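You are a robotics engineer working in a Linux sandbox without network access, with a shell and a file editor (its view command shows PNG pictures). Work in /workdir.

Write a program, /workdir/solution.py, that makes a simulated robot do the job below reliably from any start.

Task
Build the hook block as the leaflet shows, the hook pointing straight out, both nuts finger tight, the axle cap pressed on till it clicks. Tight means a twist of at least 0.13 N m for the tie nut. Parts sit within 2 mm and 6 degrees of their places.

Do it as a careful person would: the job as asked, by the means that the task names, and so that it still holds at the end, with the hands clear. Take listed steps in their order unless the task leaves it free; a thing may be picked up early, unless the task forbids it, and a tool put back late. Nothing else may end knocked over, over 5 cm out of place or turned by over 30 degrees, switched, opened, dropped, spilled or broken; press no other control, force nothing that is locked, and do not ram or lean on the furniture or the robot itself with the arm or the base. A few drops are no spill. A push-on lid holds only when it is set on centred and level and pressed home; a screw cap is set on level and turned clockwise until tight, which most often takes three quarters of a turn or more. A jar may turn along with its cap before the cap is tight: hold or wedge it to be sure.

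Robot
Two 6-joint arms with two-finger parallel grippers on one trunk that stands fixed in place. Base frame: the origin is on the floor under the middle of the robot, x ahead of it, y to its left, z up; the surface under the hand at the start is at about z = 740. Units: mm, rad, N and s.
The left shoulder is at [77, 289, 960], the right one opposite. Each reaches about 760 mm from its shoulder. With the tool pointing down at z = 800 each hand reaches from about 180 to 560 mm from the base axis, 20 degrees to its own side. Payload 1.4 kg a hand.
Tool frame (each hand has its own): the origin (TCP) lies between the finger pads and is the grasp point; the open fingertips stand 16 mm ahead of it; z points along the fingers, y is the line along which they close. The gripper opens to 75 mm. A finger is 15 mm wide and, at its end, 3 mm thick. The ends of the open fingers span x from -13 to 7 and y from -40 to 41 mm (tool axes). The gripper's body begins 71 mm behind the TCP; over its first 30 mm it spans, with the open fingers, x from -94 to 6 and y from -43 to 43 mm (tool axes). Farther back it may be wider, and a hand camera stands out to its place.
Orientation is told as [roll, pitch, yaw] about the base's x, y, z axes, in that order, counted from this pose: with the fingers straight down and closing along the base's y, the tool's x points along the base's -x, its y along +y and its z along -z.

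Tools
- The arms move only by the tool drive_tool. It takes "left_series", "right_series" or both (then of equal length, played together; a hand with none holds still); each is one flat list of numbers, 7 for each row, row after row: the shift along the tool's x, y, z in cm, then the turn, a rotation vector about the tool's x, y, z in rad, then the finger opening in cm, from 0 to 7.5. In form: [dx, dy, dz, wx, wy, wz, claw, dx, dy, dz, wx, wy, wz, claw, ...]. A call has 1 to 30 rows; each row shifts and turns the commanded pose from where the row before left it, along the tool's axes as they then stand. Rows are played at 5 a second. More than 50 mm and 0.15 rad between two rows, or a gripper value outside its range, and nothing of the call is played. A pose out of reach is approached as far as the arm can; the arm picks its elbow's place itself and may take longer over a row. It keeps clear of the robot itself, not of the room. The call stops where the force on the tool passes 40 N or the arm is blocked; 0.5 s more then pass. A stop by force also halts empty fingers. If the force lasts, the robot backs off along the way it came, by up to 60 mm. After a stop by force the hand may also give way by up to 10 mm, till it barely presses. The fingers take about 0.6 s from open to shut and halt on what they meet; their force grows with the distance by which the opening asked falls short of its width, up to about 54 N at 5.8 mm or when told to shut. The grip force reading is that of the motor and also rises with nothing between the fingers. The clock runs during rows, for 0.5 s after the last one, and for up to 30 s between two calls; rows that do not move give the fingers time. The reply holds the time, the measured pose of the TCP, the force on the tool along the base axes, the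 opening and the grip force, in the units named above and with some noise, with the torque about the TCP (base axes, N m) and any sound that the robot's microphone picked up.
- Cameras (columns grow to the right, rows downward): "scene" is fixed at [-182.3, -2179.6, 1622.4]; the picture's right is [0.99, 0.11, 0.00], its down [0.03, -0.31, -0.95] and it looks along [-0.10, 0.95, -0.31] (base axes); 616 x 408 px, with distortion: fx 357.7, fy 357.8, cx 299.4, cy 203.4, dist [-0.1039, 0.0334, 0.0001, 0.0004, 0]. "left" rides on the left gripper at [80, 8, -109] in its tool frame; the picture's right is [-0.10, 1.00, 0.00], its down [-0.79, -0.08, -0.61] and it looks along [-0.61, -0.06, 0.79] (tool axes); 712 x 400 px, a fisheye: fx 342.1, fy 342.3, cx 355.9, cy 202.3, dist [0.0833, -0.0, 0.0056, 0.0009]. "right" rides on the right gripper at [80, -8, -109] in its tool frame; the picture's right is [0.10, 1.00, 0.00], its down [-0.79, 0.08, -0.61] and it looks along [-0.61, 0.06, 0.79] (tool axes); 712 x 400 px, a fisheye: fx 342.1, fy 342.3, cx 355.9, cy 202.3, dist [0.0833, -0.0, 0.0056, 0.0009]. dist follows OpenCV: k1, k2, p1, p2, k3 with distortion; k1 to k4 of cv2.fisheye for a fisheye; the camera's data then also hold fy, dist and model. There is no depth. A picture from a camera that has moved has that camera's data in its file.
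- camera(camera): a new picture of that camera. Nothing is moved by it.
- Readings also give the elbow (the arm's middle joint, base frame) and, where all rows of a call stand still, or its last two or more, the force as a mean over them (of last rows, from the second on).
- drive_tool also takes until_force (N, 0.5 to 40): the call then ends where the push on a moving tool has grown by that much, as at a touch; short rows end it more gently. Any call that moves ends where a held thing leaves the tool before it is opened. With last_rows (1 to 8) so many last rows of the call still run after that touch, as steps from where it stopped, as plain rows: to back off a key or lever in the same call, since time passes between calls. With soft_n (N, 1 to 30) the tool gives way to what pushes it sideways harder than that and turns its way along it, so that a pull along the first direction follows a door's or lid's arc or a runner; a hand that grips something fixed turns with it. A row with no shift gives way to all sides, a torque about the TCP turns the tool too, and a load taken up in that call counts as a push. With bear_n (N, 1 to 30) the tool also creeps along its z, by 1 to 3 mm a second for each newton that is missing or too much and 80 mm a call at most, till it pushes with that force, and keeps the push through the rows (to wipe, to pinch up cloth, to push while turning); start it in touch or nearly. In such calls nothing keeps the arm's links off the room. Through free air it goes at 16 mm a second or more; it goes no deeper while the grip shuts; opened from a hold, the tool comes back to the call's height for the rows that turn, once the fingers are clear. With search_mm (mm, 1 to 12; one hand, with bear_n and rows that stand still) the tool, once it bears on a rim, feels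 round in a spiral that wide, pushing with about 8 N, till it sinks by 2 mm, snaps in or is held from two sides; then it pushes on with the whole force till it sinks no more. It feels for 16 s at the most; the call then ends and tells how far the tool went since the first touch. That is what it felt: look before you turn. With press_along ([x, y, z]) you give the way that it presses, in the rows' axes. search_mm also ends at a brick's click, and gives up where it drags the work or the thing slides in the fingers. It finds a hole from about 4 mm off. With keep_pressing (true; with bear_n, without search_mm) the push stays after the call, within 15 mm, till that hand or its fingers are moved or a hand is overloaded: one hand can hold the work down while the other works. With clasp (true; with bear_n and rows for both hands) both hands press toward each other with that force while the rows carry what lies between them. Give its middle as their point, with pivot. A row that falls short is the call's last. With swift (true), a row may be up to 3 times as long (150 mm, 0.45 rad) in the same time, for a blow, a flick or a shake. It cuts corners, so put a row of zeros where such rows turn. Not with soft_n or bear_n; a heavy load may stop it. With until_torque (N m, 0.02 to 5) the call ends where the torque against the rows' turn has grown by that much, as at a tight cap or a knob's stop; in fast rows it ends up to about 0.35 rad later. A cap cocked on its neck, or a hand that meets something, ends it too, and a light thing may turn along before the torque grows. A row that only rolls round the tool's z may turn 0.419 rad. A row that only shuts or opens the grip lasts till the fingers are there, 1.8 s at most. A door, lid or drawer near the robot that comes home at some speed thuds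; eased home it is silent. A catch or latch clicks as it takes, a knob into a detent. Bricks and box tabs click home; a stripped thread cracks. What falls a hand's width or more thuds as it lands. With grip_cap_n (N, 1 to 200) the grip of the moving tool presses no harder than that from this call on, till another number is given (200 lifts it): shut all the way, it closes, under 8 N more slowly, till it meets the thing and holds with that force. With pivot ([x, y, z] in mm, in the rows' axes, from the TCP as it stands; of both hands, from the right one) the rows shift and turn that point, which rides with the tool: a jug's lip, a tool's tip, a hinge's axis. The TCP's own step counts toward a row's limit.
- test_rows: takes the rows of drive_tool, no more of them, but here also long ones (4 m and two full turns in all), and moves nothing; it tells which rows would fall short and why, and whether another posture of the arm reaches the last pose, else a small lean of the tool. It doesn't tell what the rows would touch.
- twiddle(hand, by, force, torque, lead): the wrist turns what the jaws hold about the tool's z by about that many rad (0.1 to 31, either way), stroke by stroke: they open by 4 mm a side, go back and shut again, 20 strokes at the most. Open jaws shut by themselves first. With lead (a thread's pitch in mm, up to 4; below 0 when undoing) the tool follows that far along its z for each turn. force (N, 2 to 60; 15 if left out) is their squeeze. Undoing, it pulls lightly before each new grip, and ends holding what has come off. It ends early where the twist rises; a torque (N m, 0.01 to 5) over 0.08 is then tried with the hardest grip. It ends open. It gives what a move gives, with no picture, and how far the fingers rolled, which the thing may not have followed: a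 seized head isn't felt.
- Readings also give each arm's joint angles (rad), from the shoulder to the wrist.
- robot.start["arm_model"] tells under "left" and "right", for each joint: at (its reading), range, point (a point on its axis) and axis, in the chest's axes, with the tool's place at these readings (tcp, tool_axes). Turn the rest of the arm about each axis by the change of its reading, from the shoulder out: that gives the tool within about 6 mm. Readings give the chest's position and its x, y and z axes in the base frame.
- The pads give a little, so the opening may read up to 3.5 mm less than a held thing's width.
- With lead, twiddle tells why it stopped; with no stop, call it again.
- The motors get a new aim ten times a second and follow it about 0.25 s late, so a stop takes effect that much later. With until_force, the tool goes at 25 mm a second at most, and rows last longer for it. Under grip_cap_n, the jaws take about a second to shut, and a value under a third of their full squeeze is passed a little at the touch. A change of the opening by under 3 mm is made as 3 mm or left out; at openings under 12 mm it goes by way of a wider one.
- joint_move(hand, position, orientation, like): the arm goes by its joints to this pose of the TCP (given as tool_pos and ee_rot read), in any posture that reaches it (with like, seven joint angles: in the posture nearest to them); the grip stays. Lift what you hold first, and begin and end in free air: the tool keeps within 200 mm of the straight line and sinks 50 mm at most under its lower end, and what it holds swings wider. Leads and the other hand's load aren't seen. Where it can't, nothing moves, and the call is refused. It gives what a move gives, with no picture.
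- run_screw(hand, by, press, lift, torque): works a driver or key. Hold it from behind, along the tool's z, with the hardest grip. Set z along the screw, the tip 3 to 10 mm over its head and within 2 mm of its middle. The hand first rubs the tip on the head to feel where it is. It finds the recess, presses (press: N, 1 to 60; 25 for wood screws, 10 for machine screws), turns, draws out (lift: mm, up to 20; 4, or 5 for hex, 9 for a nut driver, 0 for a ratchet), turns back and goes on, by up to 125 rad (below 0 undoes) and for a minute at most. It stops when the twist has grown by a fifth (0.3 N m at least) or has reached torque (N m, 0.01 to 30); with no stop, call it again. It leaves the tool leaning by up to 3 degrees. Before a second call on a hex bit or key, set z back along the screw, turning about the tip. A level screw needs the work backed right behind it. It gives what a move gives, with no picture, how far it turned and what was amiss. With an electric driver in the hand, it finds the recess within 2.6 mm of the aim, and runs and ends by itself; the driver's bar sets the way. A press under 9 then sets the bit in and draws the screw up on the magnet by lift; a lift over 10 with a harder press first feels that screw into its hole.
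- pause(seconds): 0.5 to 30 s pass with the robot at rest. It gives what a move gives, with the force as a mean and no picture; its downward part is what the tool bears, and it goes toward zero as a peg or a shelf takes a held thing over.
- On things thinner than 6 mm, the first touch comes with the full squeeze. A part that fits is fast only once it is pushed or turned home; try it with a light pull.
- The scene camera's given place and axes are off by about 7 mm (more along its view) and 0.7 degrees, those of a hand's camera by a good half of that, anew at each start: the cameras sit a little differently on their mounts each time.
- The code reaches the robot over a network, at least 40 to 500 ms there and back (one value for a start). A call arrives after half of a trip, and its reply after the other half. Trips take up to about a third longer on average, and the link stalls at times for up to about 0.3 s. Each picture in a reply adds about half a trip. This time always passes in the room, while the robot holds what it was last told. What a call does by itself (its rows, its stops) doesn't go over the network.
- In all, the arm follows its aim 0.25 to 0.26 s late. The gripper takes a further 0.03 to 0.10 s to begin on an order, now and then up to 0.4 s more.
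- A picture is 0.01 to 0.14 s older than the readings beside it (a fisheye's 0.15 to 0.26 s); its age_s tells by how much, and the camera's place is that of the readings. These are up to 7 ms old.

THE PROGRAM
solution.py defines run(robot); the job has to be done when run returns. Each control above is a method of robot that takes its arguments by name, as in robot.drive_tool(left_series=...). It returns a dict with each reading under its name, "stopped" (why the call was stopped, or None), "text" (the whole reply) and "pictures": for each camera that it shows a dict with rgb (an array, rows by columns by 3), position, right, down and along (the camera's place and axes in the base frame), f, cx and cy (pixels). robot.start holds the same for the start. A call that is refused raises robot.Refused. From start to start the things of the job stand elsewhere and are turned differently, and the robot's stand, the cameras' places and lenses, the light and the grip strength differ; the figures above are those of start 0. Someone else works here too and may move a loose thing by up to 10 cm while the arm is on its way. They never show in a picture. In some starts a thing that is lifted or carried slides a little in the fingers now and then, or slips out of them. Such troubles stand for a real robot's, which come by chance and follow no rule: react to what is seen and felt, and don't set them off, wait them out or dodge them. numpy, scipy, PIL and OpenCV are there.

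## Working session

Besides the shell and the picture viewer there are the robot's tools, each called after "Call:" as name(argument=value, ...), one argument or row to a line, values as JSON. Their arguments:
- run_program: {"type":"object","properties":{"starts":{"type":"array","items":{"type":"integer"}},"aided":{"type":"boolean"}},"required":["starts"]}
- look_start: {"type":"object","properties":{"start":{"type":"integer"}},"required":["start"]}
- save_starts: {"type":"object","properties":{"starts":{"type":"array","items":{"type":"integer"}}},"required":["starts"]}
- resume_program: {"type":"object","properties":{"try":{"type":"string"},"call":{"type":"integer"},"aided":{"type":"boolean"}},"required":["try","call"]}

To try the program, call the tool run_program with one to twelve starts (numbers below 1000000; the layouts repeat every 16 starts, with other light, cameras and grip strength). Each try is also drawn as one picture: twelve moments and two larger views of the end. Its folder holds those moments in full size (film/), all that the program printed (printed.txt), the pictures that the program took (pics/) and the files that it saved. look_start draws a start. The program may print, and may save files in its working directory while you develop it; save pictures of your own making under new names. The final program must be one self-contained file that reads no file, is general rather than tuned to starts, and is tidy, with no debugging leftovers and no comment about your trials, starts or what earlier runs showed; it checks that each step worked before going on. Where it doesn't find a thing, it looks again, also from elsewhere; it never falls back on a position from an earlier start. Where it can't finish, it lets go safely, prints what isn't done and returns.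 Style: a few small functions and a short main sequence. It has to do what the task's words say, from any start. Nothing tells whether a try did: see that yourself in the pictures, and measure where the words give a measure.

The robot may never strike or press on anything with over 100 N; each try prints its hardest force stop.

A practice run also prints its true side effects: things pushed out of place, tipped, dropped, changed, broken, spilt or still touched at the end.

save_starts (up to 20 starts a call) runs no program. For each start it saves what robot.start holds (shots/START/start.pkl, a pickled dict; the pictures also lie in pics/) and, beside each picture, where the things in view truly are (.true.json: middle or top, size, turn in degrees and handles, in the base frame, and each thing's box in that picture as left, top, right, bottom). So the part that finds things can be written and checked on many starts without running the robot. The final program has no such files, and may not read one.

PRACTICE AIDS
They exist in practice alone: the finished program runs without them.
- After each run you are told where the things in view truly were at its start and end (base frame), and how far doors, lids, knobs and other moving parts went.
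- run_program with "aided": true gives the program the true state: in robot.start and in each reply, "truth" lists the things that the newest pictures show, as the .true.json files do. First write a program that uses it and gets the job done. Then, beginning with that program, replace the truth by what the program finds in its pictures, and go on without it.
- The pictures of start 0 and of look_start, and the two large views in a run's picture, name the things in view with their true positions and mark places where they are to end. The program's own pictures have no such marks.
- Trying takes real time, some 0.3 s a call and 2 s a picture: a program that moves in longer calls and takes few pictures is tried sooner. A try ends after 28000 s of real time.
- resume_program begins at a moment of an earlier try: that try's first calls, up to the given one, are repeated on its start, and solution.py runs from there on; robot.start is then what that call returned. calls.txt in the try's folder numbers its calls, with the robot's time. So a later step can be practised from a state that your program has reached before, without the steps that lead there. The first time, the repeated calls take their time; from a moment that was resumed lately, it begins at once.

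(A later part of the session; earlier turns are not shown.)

```bash
cd /workdir && cat dev/summ.sh dev/step.sh dev/final.sh; wc -l src/*
```

```text
#!/bin/sh
# summ.sh NNN : one compact line per step
cd /workdir; for r in runs/$1_start*; do echo "== $r"; python3 - $r <<'P'
import sys,re
out=''
for l in open(sys.argv[1]+'/trace.txt'):
    w=l.split()
    if not w: continue
    if w[0]=='STEP': out+=' | %s%s:'%(w[1],(w[2] if w[2]not in('drilled','axle') else w[3])[:3])
    elif w[0]=='plan': out+=' '+w[1][0].upper()+"%.0f"%float(w[2])+('' if w[-1]=='seats' else '-relay')
    elif w[0]=='inspect': out+=' i'+('NONE' if w[1]=='NONE' else w[2][1:]+'(%.0f)'%float(re.search(r'\[(.*?)\]',l)[1].split()[2]))
    elif w[0]=='TROUBLE': out+=' !!'+' '.join(w[1:])+'!!'
    elif w[0]=='EVENT': out+=' <'+re.sub(r"[', ]+",' ',' '.join(w[1:])).replace('None stopped in ','')[:110 if 'DROP' in l else 22]+'>'
    elif w[0]=='twist': out+='*' if 'STOP' in l else '.'
    elif w[0]=='notice': out+=' n'+w[1]
    elif w[0]=='cpu': out+=' '+l.strip()
    elif 'Error' in l: out+=' '+l.strip()
    elif w[0]=='watch': out+='s'*('SLID' in l)+'u'*('UNSEEN' in l)
    elif w[0].startswith('stir'): out+='@'
print(out)
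P
done
#!/bin/sh
# step.sh RUN STEP [pattern]
awk -v k=$2 '/^STEP/{on=($2==k)} on' /workdir/runs/$1/trace.txt | grep -E "${3:-.}" | sed -E 's/ +/ /g; s/\[ /[/g; s/ \]/]/g' | cut -c1-${4:-170}
#!/bin/sh
cd /workdir; python3 - <<'P'
import glob
open('solution.py','w').write('\n\n\n'.join(open(f).read().strip('\n') for f in sorted(glob.glob('src/[a-z]_*.py')))+'\n')
P
python3 -m py_compile solution.py; wc solution.py; grep -n -E "open\(|pickle|truth|import os|/workdir" solution.py; python3 -m pyflakes solution.py 2>/dev/null; awk 'length>130' solution.py | wc -l
   85 src/a_geometry.py
   86 src/b_outlines.py
  182 src/c_view.py
  241 src/d_arm.py
   67 src/e_survey.py
  262 src/f_parts.py
  130 src/g_finding.py
  171 src/h_plan.py
   78 src/i_bench.py
  244 src/j_handling.py
  104 src/k_fastening.py
   65 src/y_steps.py
   12 src/z_main.py
 1727 total
[ctx9] SIM RUNS ELSEWHERE IN PARALLEL: batch time ~ same for 2 or 12 starts (notight 25 min, full 85 min); limit = 3.x GB local memory.
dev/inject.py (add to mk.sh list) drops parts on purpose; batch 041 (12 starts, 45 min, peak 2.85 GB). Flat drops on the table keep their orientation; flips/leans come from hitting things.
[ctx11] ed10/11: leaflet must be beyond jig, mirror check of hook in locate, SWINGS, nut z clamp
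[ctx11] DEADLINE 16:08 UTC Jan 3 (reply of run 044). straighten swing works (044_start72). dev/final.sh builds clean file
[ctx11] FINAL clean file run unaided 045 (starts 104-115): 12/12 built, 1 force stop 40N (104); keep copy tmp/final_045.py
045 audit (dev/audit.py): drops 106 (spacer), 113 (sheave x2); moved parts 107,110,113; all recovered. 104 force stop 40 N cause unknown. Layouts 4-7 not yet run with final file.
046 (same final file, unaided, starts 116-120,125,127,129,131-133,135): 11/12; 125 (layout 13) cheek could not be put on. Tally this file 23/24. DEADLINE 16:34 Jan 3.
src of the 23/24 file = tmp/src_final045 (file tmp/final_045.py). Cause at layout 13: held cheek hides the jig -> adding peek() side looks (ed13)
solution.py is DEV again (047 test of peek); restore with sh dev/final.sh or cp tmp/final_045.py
```

```bash
cd /workdir && sh dev/step.sh 047_start141 10 . 200 | head -150
```

```text
STEP 10 drilled cheek ['221132', '221132']
 plan right 16.2 at [125. -307. 16.] tilts 0.15 0.00 goal [-120. -300. 0.] RELAY
 locate #418 [116.3 -310.3 21.3] true-est [8.7 3.3 -5.3] tilt 0/0
 locate #421 [118.4 -310.3 20.4] true-est [6.7 3.3 -4.4] tilt 0/1
 jaws0 #427 tip [119.4 -310.5 17.3] load [122.1 -301. -10.6] F [4.9, 0.2, 3.1] w 53.9 
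 took #428 0.51 off [-1.4 -0.1 -0. -0.9 0.4 -1.9] w 53.9 true-est [-1.5 2.6 17.] tilt 2/8
 press3 #433 tip [-120. -298.4 1.3] load [-120. -299.8 1.3] F [1.6, -0.4, 2.7] w 53.9 
 jaws74 #434 tip [-121. -295.6 0.8] load [-121. -297. 0.8] F [1.5, -0.4, -0.3] w 73.7 
 plan right 6.0 at [-120. -300. 0.] tilts 0.40 0.40 goal [0. 0. 68.] seats
 locate #437 [-119.4 -300.5 0.] true-est [-1.6 -1.5 -0.] tilt 0/0
 locate #439 [-119.7 -300.4 0.1] true-est [-1.3 -1.7 -0.] tilt 0/1
 press3 #445 tip [-120. -304.6 1.9] load [-120. -305.9 2.5] F [0.1, 1.3, 7.0] w 73.7 
 jaws0 #446 tip [-116.3 -304.4 1.8] load [-116.3 -305.7 2.3] F [-0.9, 0.0, 5.0] w 53.6 
 took #447 0.70 off [0.2 -0.3 0.2 0.3 -0.2 -0.2] w 53.6 true-est [-7.4 -0.7 24.7] tilt 1/1
 watch #451 jig 0.53 [-3.1 -0.6 0.] at [-55.5 -5.4 97.4] lean [-0.3 1.6] moved [0 0 0 0 0 0] true-est [0.5 0.3 0.6] tilt 2/2
 watch #453 jig 0.02 [0. 0. 0.] at [-0.5 -1.1 100.8] lean [0.4 0.1] moved [0 0 0 0 0 0] true-est [8.5 0.1 -2.8] tilt 1/0
 watch #458 jig 0.10 [0. 0. 0.] at [-0.2 -0.2 86.5] lean [-0.5 -0.3] moved [0 0 0 0 0 0] true-est [7.2 1.2 -2.5] tilt 0/1
 stir0.7 #459 tip [0.1 3.9 86.4] load [0.1 -0.1 84.8] F [-0.2, 0.1, 0.3] w 53.6 
 shift[0 0 -4] #460 tip [-0.1 4.1 85.5] load [-0.1 0.1 83.9] F [4.7, 1.7, 9.0] w 53.6 
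 watch #461 jig 0.00 [0. 0. 0.] at [-0.1 0.1 83.9] lean [-0.4 -0.3] moved [0 0 0 0 0 0] true-est [8.2 0.9 -0.9] tilt 0/0
 stir1.3 #462 tip [-0.2 4.7 85.4] load [-0.2 0.8 83.8] F [-2.9, -2.7, 6.0] w 53.6 
 shift[0 0 -2] #463 tip [-0.4 4.6 85.1] load [-0.5 0.7 83.5] F [3.5, -0.3, 8.9] w 53.6 
 watch #464 jig 0.00 [0. 0. 0.] at [-0.4 0.6 83.6] lean [-0.1 -0.2] moved [0 0 0 0 0 0] true-est [8.5 0.4 -0.6] tilt 0/0
 watch #467 jig 0.57 [-0. 1.6 -0.2] at [-50.2 1.7 101.] lean [0.1 0.1] moved [0 0 0 -1 0 1] SLID true-est [0.2 -0.7 1.] tilt 1/0
 watch #469 jig 0.00 [0. 0. 0.] at [1.7 0.6 103.3] lean [-0.3 0.5] moved [0 0 0 -1 0 1] true-est [8.4 -2.7 -2.3] tilt 1/1
 watch #474 jig 0.01 [0. 0. 0.] at [0.3 1.5 86.5] lean [0.1 -0.6] moved [0 0 0 -1 0 1] true-est [7.7 -1.5 -2.5] tilt 1/1
 watch #479 jig 0.01 [0. 0. 0.] at [-0.8 1.2 85.6] lean [0. -0.4] moved [0 -1 0 -1 0 1] true-est [8.8 -2.2 -2.6] tilt 1/0
 watch #484 jig 0.04 [0. 0. 0.] at [-0.1 -0. 85.5] lean [0. -0.4] moved [0 -1 0 -1 0 1] true-est [8.1 -1. -2.5] tilt 1/0
 stir0.7 #485 tip [1. 4.6 86.5] load [0.9 1.4 84.6] F [-6.1, -3.5, -0.3] w 53.6 
 shift[0 0 -4] #486 tip [0.3 4.7 85.7] load [0.3 1.6 83.7] F [6.6, 2.4, 6.3] w 53.6 
 watch #487 jig 0.03 [0. 0. 0.] at [0.2 1.6 83.7] lean [-0.2 -0.3] moved [0 -1 0 -1 0 1] true-est [8.8 -1.6 -0.7] tilt 0/0
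 stir1.3 #488 tip [0.4 4.9 85.5] load [0.4 1.8 83.5] F [3.2, 0.2, 6.8] w 53.6 
 shift[0 0 -2] #489 tip [0.6 4.9 85.2] load [0.6 1.8 83.2] F [-3.3, -4.4, 8.4] w 53.6 
 watch #490 jig 0.04 [0. 0. 0.] at [0.6 1.7 83.2] lean [-0.1 -0.2] moved [0 -1 0 -1 0 1] true-est [8.4 -1.7 -0.2] tilt 0/0
 watch #493 jig 0.54 [0.5 -0.4 -0.3] at [-51.1 -1.2 101.3] lean [0.9 -0.2] moved [-1 -1 0 -1 0 1] SLID true-est [0. -0.8 1.7] tilt 1/1
 watch #495 jig 0.05 [0. 0. 0.] at [-1.1 -1. 101.1] lean [-0.3 0.4] moved [0 -1 0 -1 0 1] true-est [7.1 -2. -2.1] tilt 1/0
 watch #500 jig 0.00 [0. 0. 0.] at [1.3 -0.1 86.7] lean [-0.1 -0.1] moved [0 -1 0 -1 0 1] true-est [6.7 0.1 -1.7] tilt 0/0
 watch #505 jig 0.01 [0. 0. 0.] at [-0.1 -0.6 87.5] lean [-0.1 -0.6] moved [0 -1 0 -1 0 1] true-est [7.1 -0.3 -1.5] tilt 0/1
 stir0.7 #506 tip [1.5 3.4 85.9] load [1.4 0.6 83.8] F [8.8, 4.5, 3.3] w 53.6 
 shift[0 0 -4] #507 tip [0.9 3.6 85.1] load [0.8 0.8 83.] F [-4.3, -2.8, 5.3] w 53.6 
 watch #508 jig 0.02 [0. 0. 0.] at [0.8 0.8 83.] lean [-0.2 -0.4] moved [0 -1 0 -1 0 1] true-est [8.2 -0.8 -0.] tilt 0/0
 stir1.3 #509 tip [1.1 3.7 84.8] load [1. 0.9 82.7] F [-5.0, -3.7, 5.8] w 53.6 
 shift[0 0 -2] #510 tip [1.1 4. 84.5] load [1. 1.2 82.3] F [-4.3, -2.0, 7.4] w 53.6 
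 watch #511 jig 0.04 [0. 0. 0.] at [1. 1.1 82.5] lean [-0.3 -0.3] moved [0 0 0 -1 0 1] true-est [8. -1. 0.5] tilt 0/0
 watch #514 jig 0.55 [0.2 0.5 -0.2] at [-51.2 1.2 99.5] lean [0.3 0.2] moved [-1 0 0 -1 0 1] SLID true-est [0.1 -0.2 1.5] tilt 1/0
 watch #516 jig 0.00 [0. 0. 0.] at [0.7 0.9 102.5] lean [-0.6 0.4] moved [0 0 0 0 0 0] true-est [8.4 -1.9 -2.5] tilt 1/1
 watch #521 jig 0.01 [0. 0. 0.] at [0.1 2. 86.5] lean [-0.1 -0.4] moved [0 -1 0 0 0 0] true-est [6.9 -0.9 -2.5] tilt 1/0
 stir0.7 #522 tip [1.2 5.4 85.7] load [1.2 2. 84.] F [-5.6, -2.2, -0.2] w 53.6 
 shift[0 0 -4] #523 tip [0.7 6.4 84.9] load [0.8 2.9 83.2] F [-1.5, -2.0, 6.5] w 53.6 
 watch #524 jig 0.00 [0. 0. 0.] at [0.8 2.9 83.3] lean [-0.6 -0.3] moved [0 0 0 0 0 0] true-est [7.3 -0.9 -0.3] tilt 0/1
 stir1.3 #525 tip [0.6 6.7 84.9] load [0.6 3.3 83.3] F [-5.8, -3.1, 3.9] w 53.6 
 shift[0 0 -2] #526 tip [0.3 6.9 84.6] load [0.3 3.4 82.9] F [2.6, 0.5, 8.8] w 53.6 
 watch #527 jig 0.00 [0. 0. 0.] at [0.3 3.4 83.1] lean [-0.1 -0.3] moved [0 0 0 0 0 0] true-est [7.7 -1.4 -0.1] tilt 0/0
TROUBLE the drilled cheek did not go on
 press3 #533 tip [-119.1 -303. 2.4] load [-119.1 -299.3 0.8] F [-0.6, 0.7, -3.0] w 53.6 
 jaws74 #534 tip [-119. -303.9 2.7] load [-119. -300.2 1.1] F [0.5, -0.2, -1.4] w 73.7 
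 plan right 12.0 at [-120. -300. 0.] tilts 0.20 0.20 goal [0. 0. 58.] seats
 locate #537 [-119.3 -299.3 -0.2] true-est [0.3 -1.7 0.2] tilt 0/0
 locate #539 [-119.5 -298.2 -0.2] true-est [0.5 -2.8 0.2] tilt 0/0
 press3 #545 tip [-121.6 -300.1 0.6] load [-121.6 -296.2 -0.2] F [-1.9, -0.2, 3.6] w 73.4 
 jaws0 #546 tip [-119.7 -300.8 0.7] load [-119.7 -296.9 -0.1] F [3.5, -0.2, 3.6] w 53.6 
 took #547 0.69 off [0.1 -0.1 0.1 -0.1 -0.1 0.] w 53.6 true-est [-2.1 -2.3 25.7] tilt 0/1
 watch #551 jig 0.51 [2.4 -1.7 -0.7] at [-48.8 -1. 96.1] lean [0. 0.5] moved [0 0 0 0 0 0] true-est [0.8 0.9 -0.1] tilt 1/1
 watch #553 jig 0.51 [1.2 -0.2 -0.5] at [2.5 0.6 102.7] lean [-0.6 -0.1] moved [0 0 0 0 0 0] true-est [7.5 2.4 -4.7] tilt 1/1
 watch #558 jig 0.00 [0. 0. 0.] at [-0.7 -0. 87.] lean [0.6 -0.3] moved [0 0 0 0 0 0] true-est [7.6 1.1 -4.] tilt 2/1
 watch #563 jig 0.00 [0. 0. 0.] at [-0.6 0. 86.9] lean [0.2 -0.2] moved [0 -1 0 0 0 0] true-est [7.6 1. -3.9] tilt 2/0
 stir0.7 #564 tip [0.2 1.3 85.6] load [0.1 -0.6 85.2] F [4.5, 2.9, 5.9] w 53.6 
 shift[0 0 -4] #565 tip [0.4 1. 84.8] load [0.3 -0.9 84.3] F [6.2, 3.5, 11.6] w 53.6 
 watch #566 jig 0.00 [0. 0. 0.] at [0.3 -0.9 84.3] lean [-0.1 -0.1] moved [0 0 0 0 0 0] true-est [6.7 1.9 -1.3] tilt 1/0
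 stir1.3 #567 tip [0.4 1.1 84.7] load [0.3 -0.8 84.2] F [-4.3, -3.8, 8.6] w 53.6 
 shift[0 0 -2] #568 tip [0.3 1. 84.3] load [0.2 -1. 83.9] F [0.2, 0.0, 12.3] w 53.6 
 watch #569 jig 0.00 [0. 0. 0.] at [0.2 -0.9 83.9] lean [-0.1 -0.1] moved [0 0 0 0 0 0] true-est [6.8 2. -0.9] tilt 1/0
 watch #572 jig 0.51 [-2. 1.6 -0.3] at [-54.1 1.7 101.7] lean [0.4 -0.7] moved [-1 -1 0 -1 0 1] SLID true-est [1. -0.7 2.3] tilt 1/1
 watch #574 jig 0.03 [0. 0. 0.] at [2.2 2. 103.6] lean [0.3 0.2] moved [-1 -1 0 -1 0 1] true-est [10.8 -0. -4.6] tilt 1/0
 watch #579 jig 0.01 [0. 0. 0.] at [-0.3 0.9 87.] lean [0.3 -0.6] moved [-1 -1 0 -1 0 1] true-est [9.2 -1.9 -3.] tilt 1/1
 stir0.7 #580 tip [0.9 1.3 85.3] load [0.7 0.2 84.1] F [-3.5, -2.9, 2.6] w 53.6 
 shift[0 0 -4] #581 tip [0.6 1.7 84.5] load [0.5 0.6 83.3] F [-4.9, -3.3, 6.5] w 53.6 
 watch #582 jig 0.04 [0. 0. 0.] at [0.5 0.5 83.4] lean [-0.5 -0.4] moved [-1 -1 0 -1 0 1] true-est [8.6 -1.5 -0.4] tilt 0/1
 stir1.3 #583 tip [0.4 2. 84.1] load [0.3 0.9 83.] F [-5.4, -3.2, 7.0] w 53.6 
 shift[0 0 -2] #584 tip [0.5 1.8 84.] load [0.3 0.6 82.9] F [-6.0, -3.8, 8.9] w 53.6 
 watch #585 jig 0.02 [0. 0. 0.] at [0.3 0.6 83.] lean [-0.2 -0.2] moved [-1 -1 0 -1 0 1] true-est [8.7 -1.6 0.] tilt 0/0
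 watch #588 jig 0.57 [0.3 -0.8 0.] at [-50.8 -2.4 98.5] lean [0.3 -0.1] moved [-1 -1 0 -1 0 1] SLID true-est [0.8 -0.6 1.5] tilt 1/0
 watch #590 jig 0.00 [0. 0. 0.] at [0.5 -1.1 105.8] lean [0.1 0.5] moved [-2 -1 0 -1 0 1] true-est [9.5 0.1 -3.8] tilt 1/1
 watch #595 jig 0.04 [0. 0. 0.] at [-0.7 -1. 86.2] lean [-0.2 -0.3] moved [-2 -1 0 -1 0 1] true-est [7.7 -1. -3.2] tilt 0/0
 watch #600 jig 0.08 [0. 0. 0.] at [0.4 -0.5 86.3] lean [-0.3 0.1] moved [-1 -1 0 -1 0 1] true-est [9.6 -0.5 -2.3] tilt 0/0
 stir0.7 #601 tip [1.5 -0.3 85.4] load [1.3 -1.4 84.5] F [-1.7, -1.0, 2.1] w 53.6 
 shift[0 0 -4] #602 tip [1.2 0.2 85.] load [1.1 -0.9 84.1] F [6.1, 4.3, 8.7] w 53.6 
 watch #603 jig 0.04 [0. 0. 0.] at [1. -0.9 84.] lean [-0.8 -0.2] moved [-1 -1 0 -1 0 1] true-est [9. -0. -1.] tilt 0/1
 stir1.3 #604 tip [1.3 0.3 85.2] load [1.1 -0.9 84.2] F [3.3, 2.2, 6.7] w 53.6 
 shift[0 0 -2] #605 tip [1.2 0.3 84.8] load [1. -0.8 83.8] F [5.1, 2.4, 9.4] w 53.6 
 watch #606 jig 0.04 [0. 0. 0.] at [1. -0.8 83.8] lean [-0.6 -0.3] moved [-2 -1 0 -1 0 1] true-est [9. -0.2 -0.8] tilt 0/1
 watch #609 jig 0.61 [-0.4 0.3 0.1] at [-50.9 2.9 99.9] lean [0.5 -0.6] moved [-2 -1 1 -1 0 1] SLID true-est [0.9 -0.8 2.1] tilt 0/1
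 watch #611 jig 0.00 [0. 0. 0.] at [-0.6 0.5 103.7] lean [0.2 0.1] moved [-2 -1 1 -1 0 1] true-est [9.6 -0.5 -2.7] tilt 1/0
 watch #616 jig 0.04 [0. 0. 0.] at [0.2 2. 87.3] lean [-0.2 -0.6] moved [-2 -2 1 -1 0 2] true-est [8.8 -2. -2.3] tilt 0/1
 stir0.7 #617 tip [2.1 2. 85.8] load [1.9 1.4 84.2] F [5.7, 3.0, 3.2] w 53.6 
 shift[0 0 -4] #618 tip [2. 2. 84.9] load [1.8 1.5 83.3] F [6.4, 4.7, 7.1] w 53.6 
 watch #619 jig 0.09 [0. 0. 0.] at [1.8 1.5 83.3] lean [-0.9 -0.5] moved [-2 -2 1 -1 0 2] true-est [8.3 -0.5 -0.3] tilt 1/1
 stir1.3 #620 tip [1.5 2.7 84.7] load [1.3 2.1 83.] F [-5.6, -4.2, 4.4] w 53.6 
 shift[0 0 -2] #621 tip [1.4 2.6 84.4] load [1.2 2. 82.7] F [4.9, 3.2, 10.2] w 53.6 
 watch #622 jig 0.03 [0. 0. 0.] at [1.2 2. 82.7] lean [-1. -0.5] moved [-2 -2 1 -1 0 2] true-est [8.9 -1. 0.3] tilt 1/1
TROUBLE the drilled cheek did not go on
 press3 #628 tip [-120.2 -301.8 3.4] load [-120.2 -299.7 3.] F [-0.4, 0.0, -3.5] w 53.6 
 jaws74 #629 tip [-118.4 -302.4 3.9] load [-118.4 -300.3 3.4] F [-0.8, -0.7, -0.8] w 73.7 
 plan right 14.4 at [-120. -300. 0.] tilts 0.40 0.40 goal [0. 0. 58.] seats
 locate #632 [-120.2 -299.7 -0.8] true-est [0.2 -3.3 0.8] tilt 0/0
 locate #634 [-120.5 -300.7 -0.9] true-est [0.5 -2.4 0.9] tilt 0/0
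 press3 #637 tip [-120.2 -305.2 0.7] load [-120.1 -303.2 -0.2] F [-0.7, 0.1, 5.8] w 73.4 
 jaws0 #638 tip [-119.1 -305.3 0.8] load [-119.1 -303.2 -0.1] F [2.9, 0.7, 6.4] w 53.6 
 took #639 0.70 off [0.1 -0.2 0.2 0.2 -0.1 -0.2] w 53.6 true-est [-1.8 -1.7 25.7] tilt 0/1
 watch #643 jig 0.54 [-0.6 -0. 0.5] at [-51.8 -2.8 96.1] lean [-0.1 1.7] moved [0 0 0 0 0 0] true-est [-0.2 -0.3 1.9] tilt 2/2
 watch #645 jig 0.05 [0. 0. 0.] at [-1.2 -1.1 103.6] lean [-0.3 0.] moved [0 0 0 0 0 0] true-est [7.2 -0.9 -1.6] tilt 1/0
 watch #650 jig 0.03 [0. 0. 0.] at [0.2 0.1 85.4] lean [0.2 -0.4] moved [1 -1 0 0 0 0] true-est [6.8 -0.1 -2.4] tilt 1/0
 stir0.7 #651 tip [-0. 4.7 85.9] load [0.1 0.8 84.3] F [4.8, 2.4, -0.2] w 53.6 
 shift[0 0 -4] #652 tip [-0.6 5.1 85.2] load [-0.5 1.2 83.6] F [-3.1, -3.0, 2.7] w 53.6 
 watch #653 jig 0.00 [0. 0. 0.] at [-0.6 1.2 83.6] lean [-0.1 -0.5] moved [0 0 0 0 0 0] true-est [7.6 -1.2 -0.6] tilt 1/1
 stir1.3 #654 tip [-0.6 5.4 84.9] load [-0.6 1.5 83.3] F [-4.9, -4.2, 3.2] w 53.6 
 shift[0 0 -2] #655 tip [-0.7 5.1 84.5] load [-0.6 1.2 82.9] F [2.5, -1.4, 6.6] w 53.6 
 watch #656 jig 0.00 [0. 0. 0.] at [-0.6 1.2 82.9] lean [0. -0.4] moved [0 0 0 0 0 0] true-est [7.6 -1.1 0.1] tilt 1/0
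 watch #659 jig 0.53 [0.2 0.1 -0.1] at [-50.5 1.2 100.1] lean [-0. -0.1] moved [0 0 0 0 0 0] SLID true-est [0.5 -0.2 1.9] tilt 1/0
 watch #661 jig 0.03 [0. 0. 0.] at [0.2 -1.7 103.6] lean [-0. 0.3] moved [0 0 0 0 0 0] true-est [7.8 -1.4 -1.6] tilt 1/0
 watch #666 jig 0.02 [0. 0. 0.] at [-0.9 0.7 85.3] lean [-0.1 -0.3] moved [0 0 0 0 0 0] true-est [6.9 -0.7 -1.3] tilt 1/0
 watch #671 jig 0.02 [0. 0. 0.] at [-0.1 0.9 87.1] lean [-0. -0.1] moved [0 0 0 0 0 0] true-est [7.1 -0.9 -1.1] tilt 1/0
 stir0.7 #672 tip [-0.3 4.7 85.3] load [-0.3 0.8 83.7] F [7.0, 3.9, 2.5] w 53.6 
 shift[0 0 -4] #673 tip [-0.3 5.2 84.4] load [-0.3 1.4 82.8] F [-4.8, -2.9, 4.0] w 53.6 
 watch #674 jig 0.02 [0. 0. 0.] at [-0.3 1.4 82.8] lean [-0.6 -0.5] moved [0 0 0 0 0 0] true-est [7.3 -0.4 0.2] tilt 0/1
 stir1.3 #675 tip [-0.7 5.7 84.4] load [-0.7 1.9 82.7] F [3.2, 1.0, 5.3] w 53.6 
 shift[0 0 -2] #676 tip [-0.8 5.8 84.] load [-0.8 2. 82.3] F [-0.2, -2.1, 5.5] w 53.6 
 watch #677 jig 0.01 [0. 0. 0.] at [-0.9 2. 82.4] lean [-0.2 -0.4] moved [0 0 0 0 0 0] true-est [7.9 -1. 0.6] tilt 1/0
 watch #680 jig 0.58 [-0.2 0.9 -0.2] at [-52.1 1.5 98.2] lean [-0.4 0.1] moved [1 0 0 0 0 0] SLID true-est [0.2 -0.5 1.8] tilt 1/0
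 watch #682 jig 0.09 [0. 0. 0.] at [1.4 -5.2 101.3] lean [0.2 0.5] moved [0 0 0 0 0 0] true-est [8.5 -1.9 -2.3] tilt 2/0
 watch #687 jig 0.02 [0. 0. 0.] at [-0.6 -0.1 85.8] lean [0.1 -0.1] moved [0 0 0 0 0 0] true-est [7.6 -1.9 -1.8] tilt 1/0
 watch #692 jig 0.01 [0. 0. 0.] at [-1.1 -0.9 85.7] lean [-0.2 -0.5] moved [1 -1 0 0 0 0] true-est [8.1 -2. -1.7] tilt 1/0
 watch #697 jig 0.00 [0. 0. 0.] at [0.7 0.1 87.6] lean [-0.3 -0.1] moved [1 -1 0 0 0 0] true-est [8.3 -2.1 -1.6] tilt 1/0
 watch #702 jig 0.04 [0. 0. 0.] at [-0.6 -1.5 86.5] lean [0.2 -0.4] moved [0 -1 0 0 0 0] true-est [7.6 -1.5 -2.5] tilt 1/0
 stir0.7 #703 tip [1.4 3.3 85.9] load [1.4 -0.8 84.4] F [2.7, 0.6, 0.4] w 53.6 
 shift[0 0 -4] #704 tip [0.9 3.3 84.7] load [1. -0.8 83.2] F [-5.1, -3.0, 4.1] w 53.6 
 watch #705 jig 0.00 [0. 0. 0.] at [1. -0.8 83.2] lean [0. -0.5] moved [0 -1 0 0 0 0] true-est [8. -1.2 -0.2] tilt 1/0
 stir1.3 #706 tip [0.9 4.2 84.2] load [0.9 0.1 82.7] F [-4.2, -2.6, 4.6] w 53.6 
 shift[0 0 -2] #707 tip [0.7 4.2 83.9] load [0.7 0.2 82.4] F [5.6, -0.1, 9.0] w 53.6 
 watch #708 jig 0.01 [0. 0. 0.] at [0.6 0.1 82.5] lean [-0. -0.4] moved [0 -1 0 0 0 0] true-est [8.4 -2.1 0.5] tilt 1/0
 watch #711 jig 0.53 [-0. 0.3 -0.] at [-49.6 1.5 101.7] lean [-0.2 -0.2] moved [1 -1 0 0 0 0] SLID true-est [0.7 0.5 1.3] tilt 1/0
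 watch #713 jig 0.02 [0. 0. 0.] at [2.1 1.2 102.6] lean [0.1 0.5] moved [0 -1 0 0 0 0] true-est [8.9 -2.2 -2.6] tilt 2/1
 watch #718 jig 0.00 [0. 0. 0.] at [0.3 2.2 86.8] lean [-0.2 -0.3] moved [0 -1 0 0 0 0] true-est [7.7 -1.2 -1.8] tilt 1/0
 watch #723 jig 0.00 [0. 0. 0.] at [0.8 2.4 87.4] lean [-0.3 -0.7] moved [0 -1 0 0 0 0] true-est [7.3 -1.3 -2.4] tilt 1/1
 watch #728 jig 0.01 [0. 0. 0.] at [-0.5 1.5 85.4] lean [0.4 -0.6] moved [0 -2 0 0 0 0] true-est [8.5 -1.4 -2.4] tilt 1/1
 stir0.7 #729 tip [0.9 6.1 85.5] load [0.9 2.1 84.1] F [-1.8, -0.7, 0.6] w 53.6 
 shift[0 0 -4] #730 tip [0.9 5.8 84.9] load [0.9 1.8 83.5] F [6.8, 2.7, 7.1] w 53.6 
 watch #731 jig 0.00 [0. 0. 0.] at [0.9 1.7 83.6] lean [-0.7 -0.4] moved [0 -2 0 0 0 0] true-est [8.1 -1.7 -0.6] tilt 0/1
 stir1.3 #732 tip [0.3 6.8 84.6] load [0.3 2.7 83.3] F [-5.6, -4.8, 4.6] w 53.6 
 shift[0 0 -2] #733 tip [0.1 6.8 84.3] load [0.1 2.7 82.9] F [2.3, -0.1, 8.1] w 53.6 
```

```bash
cd /workdir && cat src/j_handling.py src/y_steps.py src/z_main.py
```

```text
# ---------------------------------------------------------------- handling

def locate(bench, arm, part, search):
    """Corrects a part's pose from a close look, unless something hides it."""
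    doubt = spread(max(.015, part.look.wobble / 2), .1, 5, 2.5)
    seen = match(arm.look(), part, doubt, bench.solids(), search, .65)
    if part.kind is CROSSHEAD:
        over = match(seen.view, dataclasses.replace(seen, T=seen.T @ HOOK_OVER), doubt, bench.solids(), 6, .65)
        if over.score > max(SURE, seen.score + .03):
            bench.loose.append(over)
            raise Trouble('the crosshead lies the other way up')
    if seen.score > .25:
        part.T = seen.T
    elif in_sight(seen.view, part, bench.block()):
        bench.doubt(part)
        raise Trouble(f'the {part.kind.name} is no longer in its place')


def reach_for(bench, arm, move):
    """Brings the open fingers round a part. Returns whether they stand on what it lies on."""
    arm.opening = OPEN
    arm.travel(raised(move.part.T @ move.reach, HOVER))
    locate(bench, arm, move.part, 16)
    arm.go(raised(move.part.T @ move.reach, 26), 2)
    locate(bench, arm, move.part, 6)
    arm.opening, tool = arm.span + move.part.kind.spare, move.part.T @ move.reach
    arm.go(raised(tool, 22))
    below = carry(raised(tool, -5), [(x, side * (arm.span / 2 + 2), TIP) for x in (-6, 4) for side in (1, -1)])
    standing = min(distance_to(solid, below).min() for solid in [TABLE, *bench.solids()]) < 0
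    arm.drive([arm.as_read(raised(tool, 3 * standing))], 6)
    if standing:
        arm.press(3)
    return standing


def take(bench, move):
    """Grips a part, measures how it lies in the fingers and lifts it."""
    arm, part, kind = bench.use(move.arm), move.part, move.part.kind
    arm.span, arm.grip = kind.widths[move.grip], kind.grips[move.grip]
    bench.loose.remove(part)
    standing = reach_for(bench, arm, move)
    tool = part.T @ move.reach
    if norm(gap(arm.tool(), tool)[3:]) < 8:
        arm.jaws(0, kind.force)
    arm.kind = kind
    if not arm.holds():
        let_go(arm)
        raise Trouble(f'the fingers missed the {kind.name}')
    offset = gap(arm.tool(), tool)[3:]
    flush = standing and abs(offset[2]) < 4 and abs(part.T[2, 2]) > .98
    guess = arm.tool() @ pose(offset * (1, 1, not flush) @ tool[:3, :3] * (1, 0, 1)) @ inv(arm.grip)
    T, arm.match, _ = arm.look().fit(kind.outline, guess, spread(.025, .04, 2.2, .35 if flush else 1.3), search=10)
    arm.held = arm.taken = inv(arm.tool()) @ (T if arm.match > .25 else guess)
    arm.lift(30)
    if not arm.holds():
        raise Trouble(f'the {kind.name} left the fingers')


def watch(bench, arm, most=.19):
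    """Looks at the jig and at the held part, which may have sunk or swung a little. Returns whether it is seen."""
    if not arm.holds():
        raise Trouble(f'the {arm.kind.name} left the fingers')
    view, outline, sway = arm.look(), arm.kind.outline, arm.kind.sway
    arm.learn(view, arm.q, bench.block() + arm.kind.solids(arm.load()))
    tool, pads = view.T @ inv(arm.mount), pose((0, 0, TIP - 4))
    lever = np.eye(6)
    lever[3:, :3] = np.cross(np.eye(3), (tool @ arm.taken - tool @ pads)[:3, 3]).T
    firm = lever @ spread(sway, .04, .15 + 5 * sway, .6) @ lever.T
    loose = lever @ spread(sway, .04, arm.kind.play, 3) @ lever.T
    T, seen, _ = view.fit(outline, tool @ arm.taken, firm, start=tool @ arm.held)
    swings = [pads @ pose(turn=k * sway * axis) @ inv(pads) for axis in np.eye(3)[:2] for k in range(-4, 5)]
    slid, better, _ = max((view.fit(outline, tool @ swing @ arm.taken, loose, search=22) for swing in swings),
                          key=lambda fit: fit[1])
    if better > max(.3, seen + (.08 if seen < .8 * arm.match else .2)):
        T, seen, arm.taken = slid, better, inv(tool) @ slid
    if seen < max(.2, .45 * arm.match):
        return False
    arm.held = inv(tool) @ T
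    if norm(rotvec(arm.grip @ arm.held)) > most:
        raise Trouble(f'the {arm.kind.name} lies badly in the fingers')
    return True


def align(bench, arm, goal):
    """Brings the held part to a pose."""
    for tries in range(8):
        watch(bench, arm)
        miss = gap(arm.load(), goal)
        if norm(miss[3:5]) < .45 + .15 * tries and abs(miss[5]) < 2.5 and norm(miss[:3]) < .02 + .004 * tries:
            return
        arm.go(goal @ inv(arm.held), .4)


def let_go(arm):
    arm.jaws(arm.span + arm.kind.spare)
    arm.kind = None
    arm.rise()


def set_down(bench, arm, wish=None):
    """Puts the held part down on a free place, the one wished for or else the easiest. The table sets it straight."""
    arm.held = inv(arm.grip)
    places = free_places(bench, arm.kind, arm.load()[:3, 3]).reshape(-1, 4, 4) if wish is None else wish[None]
    place = raised(best_goal(bench, arm, raised(places, 6), -RELAY * places[:, 2, 2]), -6)
    arm.travel(raised(place, 45) @ arm.grip)
    arm.drive([arm.as_read(raised(place, 6) @ arm.grip)], 8)
    arm.press(3)
    bench.loose.append(Part(arm.kind, place, .5))
    let_go(arm)


def enter(bench, arm, seat):
    """Lowers the held part onto its shaft or into its hole. Returns whether it is in."""
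    for radius, depth in (.7, arm.load()[2, 3] - seat.mouth + 3), (1.3, 0):
        arm.stir(radius, depth)
        arm.shift((0, 0, -4 if depth else -2), 2)
        seen, T = watch(bench, arm, .4), arm.load()
        if not seen or T[2, 2] < .96 or norm(T[:2, 3] - (0, seat.y)) > 5:
            return False
        if T[2, 3] < seat.mouth - 4.6:
            return True
    arm.gauge(seat.mouth - .2)
    return False


def sound(bench, arm, seat):
    """Stands the held part beside its hole for a moment, to learn just how it lies in the fingers."""
    spot = pose((0, seat.y - 16, seat.mouth))
    arm.travel(raised(spot, 20) @ inv(arm.held))
    watch(bench, arm)
    arm.go(raised(spot, 6) @ inv(arm.held), 1.5)
    arm.press(3, 12)
    watch(bench, arm)
    arm.gauge(seat.mouth)
    arm.lift(30)


def peek(bench, arm, above):
    """The cheek's weight bends the arm, and over its seat it hides the jig: calibrates afresh on either side of that."""
    arm.doubt = arm.doubt + arm.DOUBT / 100
    sides = np.array([pose((x, 0, 0)) @ above for x in (-50, 50)])
    for side in sides[np.isfinite(rate(arm, CHEEK, sides, bench.solids(), held=True)[:, 0])]:
        arm.travel(side @ inv(arm.held))
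        watch(bench, arm)


def insert(bench, arm, seat):
    """Takes the held part to its seat, lowers it as far as the fingers can follow and lets go.

    Distances along the camera's line of sight are the least sure, so further tries aim a little off along it.
    """
    if seat.kind is CROSSHEAD:
        sound(bench, arm, seat)
    for bias in 0, -.7, .9, -1.6:
        goal = best_goal(bench, arm, *seat.releases())
        ahead = unit((goal @ inv(arm.held))[:3, 0] * (1, 1, 0))
        entry = pose(bias * ahead) @ raised(goal, seat.mouth - goal[2, 3])
        if seat.kind is CHEEK:
            peek(bench, arm, raised(entry, 15))
        arm.travel(raised(entry, 20) @ inv(arm.held))
        align(bench, arm, raised(entry, 3.5))
        if enter(bench, arm, seat):
            arm.shift((0, 0, min(0, goal[2, 3] - arm.load()[2, 3])), 5, until_force=15)
            if goal[2, 3] < seat.z + 1:
                arm.press(3)
            return let_go(arm)
        arm.rise()
    raise Trouble(f'the {seat.kind.name} did not go on')


def recover(bench):
    """After trouble, sets down what the hand still holds. Returns whether the hand has lost a part."""
    arm = bench.busy
    arm.rise()
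    if arm.holds():
        try:
            set_down(bench, arm)
        except Trouble:
            if arm.holds():
                raise
    lost, arm.kind = arm.kind is not None, None
    return lost


# ---------------------------------------------------------------- checking a seat

LEANS = [np.eye(4)] + [pose(turn=lean * T[:3, 0]) for T in ROUND[::3] for lean in (.14, .28)]
SWINGS = [spin(yaw) for yaw in np.linspace(-1.5, 1.5, 61)]


def on_shaft(view, seat, solids):
    """The part on a seat's shaft, at the height and with the lean that fit best."""
    kind, leaning = seat.kind, seat.kind in (WASHER, SHEAVE, CHEEK)
    turns = LEANS if leaning else {NUT: ROUND[:4], CROSSHEAD: SWINGS}.get(kind, ROUND[:1])
    heights = np.arange(0, seat.mouth - seat.z + 2, 3.6)
    poses = np.array([raised(seat.pose(), z) @ turn for z in heights for turn in turns])
    likely = colour_match(view, kind.looks[0], poses, solids) - poses[:, 2, 3] / 500 + (poses[:, 2, 3] < seat.z + 12)
    doubt = spread(.06 if leaning else .01, .15, 1 if kind is SHEAVE else .25, 3)
    tries = [match(view, Part(kind, poses[k]), doubt, solids, 0) for k in np.argsort(-likely)[:92]]
    return max(tries, key=lambda part: part.score + .06 * seat.holds(part))


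def inspect(bench, seat):
    """Looks at a seat, from other sides too if need be. Returns the part there, home or not, or else None."""
    arm = bench.busy
    arm.opening = OPEN
    for yaw in 0, .8, -.8:
        arm.travel(arm.drawn_in(hand_pose(0, seat.y, 140, yaw, .15) @ pose((15, 0, 0)))[0])
        view = arm.look()
        arm.learn(view, arm.q, bench.block() + seat.kind.solids(seat.pose()))
        part = on_shaft(view, seat, bench.block())
        if part.score > .27:
            return part
    return None


def touch(bench, part, seat, opening):
    """Sets the fingertips, opened so far along its lean, on the top of a part in the block. Returns the arm."""
    lean, top = part.T[:3, 2] * (1, 1, 0), part.T[2, 3] + part.kind.top
    grips = np.array([grip(top + 4 + norm(lean) * opening / 2, tilt) for tilt in TILTS])
    tools = (pose((0, seat.y, 0)) @ ROUND[:, None] @ grips).reshape(-1, 4, 4)
    others = [solid for solid in bench.solids(part) if solid[0][2, 3] + solid[4] > top + 4]
    room = crowding(raised(tools, -12), (opening,), others) + 25 * norm(np.cross(tools[:, :3, 1], lean), axis=1)
    arm, best = handiest(bench, lambda arm: strain(arm, tools) + room, f'the top of the {part.kind.name}')
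    tool, arm.opening = tools[best], opening
    arm.travel(raised(tool, max(20, STUD_TOP + TIP + 8 - tool[2, 3])))
    arm.learn(arm.look(), arm.q, bench.block() + part.solids())
    arm.go(tool, 1)
    arm.press(4, 12)
    return arm


def settle(bench, seat):
    """Checks that a part is on its seat, and pushes it home if it sticks. Returns it, or None if it is not there."""
    for force in 20, 26, 30, 30, None:
        part = inspect(bench, seat)
        if part is None or seat.holds(part):
            return part
        if force:
            arm = touch(bench, part, seat, min(44, 1.6 * part.kind.bodies[0][1]))
            arm.press(force / 2, 10)
            arm.press(force, 10)
            arm.rise()
    raise Trouble(f'the {seat.kind.name} sticks above its seat')
# ---------------------------------------------------------------- the job

SEATS = [Seat(WASHER, AXLE, 16, AXLE_TOP), Seat(BUSH, AXLE, 19, AXLE_TOP), Seat(SHEAVE, AXLE, 19, AXLE_TOP),
         Seat(WASHER, AXLE, 35, AXLE_TOP), Seat(BUSH, AXLE, 38, AXLE_TOP), Seat(SHEAVE, AXLE, 38, AXLE_TOP),
         Seat(WASHER, AXLE, 54, AXLE_TOP), *(Seat(SPACER, y, 16, STUD_TOP) for y in STUDS),
         Seat(CROSSHEAD, HOOK_HOLE, 8.5, CHEEK_TOP), Seat(CHEEK, 0, 58, STUD_TOP),
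         *(Seat(NUT, y, 76, STUD_TOP) for y in STUDS), Seat(CAP, AXLE, 67.5, AXLE_TOP)]


def fetch(bench, seat):
    """Takes a part to its seat, or a step nearer. Returns whether it may now be there."""
    move = plan(bench, seat)
    if not np.isfinite(move.cost):
        bench.doubt(move.part)
        return False
    try:
        take(bench, move)
        if move.seats:
            insert(bench, move.arm, seat)
        else:
            set_down(bench, move.arm, move.goal)
        return move.seats
    except Trouble:
        move.arm.failed.append(move.arm.q)
        return recover(bench)


def fill(bench, seat):
    """Fetches parts for a seat till one is seen to sit there. Returns it."""
    for _ in range(12):
        bench.search(seat.kind)
        part = fetch(bench, seat) and settle(bench, seat)
        if part:
            return part
    raise Trouble(f'the {seat.kind.name} could not be put in its place')


def build(bench, seat):
    """One step of the leaflet."""
    for arm in bench.arms:
        arm.failed, arm.clicked = [], False
    part = fill(bench, seat)
    part.T = seat.pose() @ spin(rotvec(part.T)[2])
    bench.built.append(part)
    if seat.kind is NUT:
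        tighten(bench, part)
    if seat.kind is CAP:
        snap_on(bench, part, seat)


def withdraw(bench):
    """Sets down what the hand may still hold, and takes the hand clear of the work."""
    arm = bench.busy
    if arm.kind is None:
        arm.jaws(max(arm.opening, arm.width + 14) if arm.width < 60 else OPEN)
    with contextlib.suppress(Trouble):
        recover(bench)
    if arm.holds():
        for _ in range(3):
            arm.press(3, 30)
        let_go(arm)
    with contextlib.suppress(Trouble):
        arm.park()


def run(robot):
    bench, left = Bench(robot), list(SEATS)
    try:
        bench.survey()
        while left:
            build(bench, left[0])
            left.pop(0)
        straighten(bench, next(seat for seat in SEATS if seat.kind is CROSSHEAD))
        print('The hook block is built.')
    except Exception as trouble:
        print(f'Stopped: {trouble}. Not done:', ', '.join([seat.kind.name for seat in left] + ['hook straight out']))
    withdraw(bench)
```

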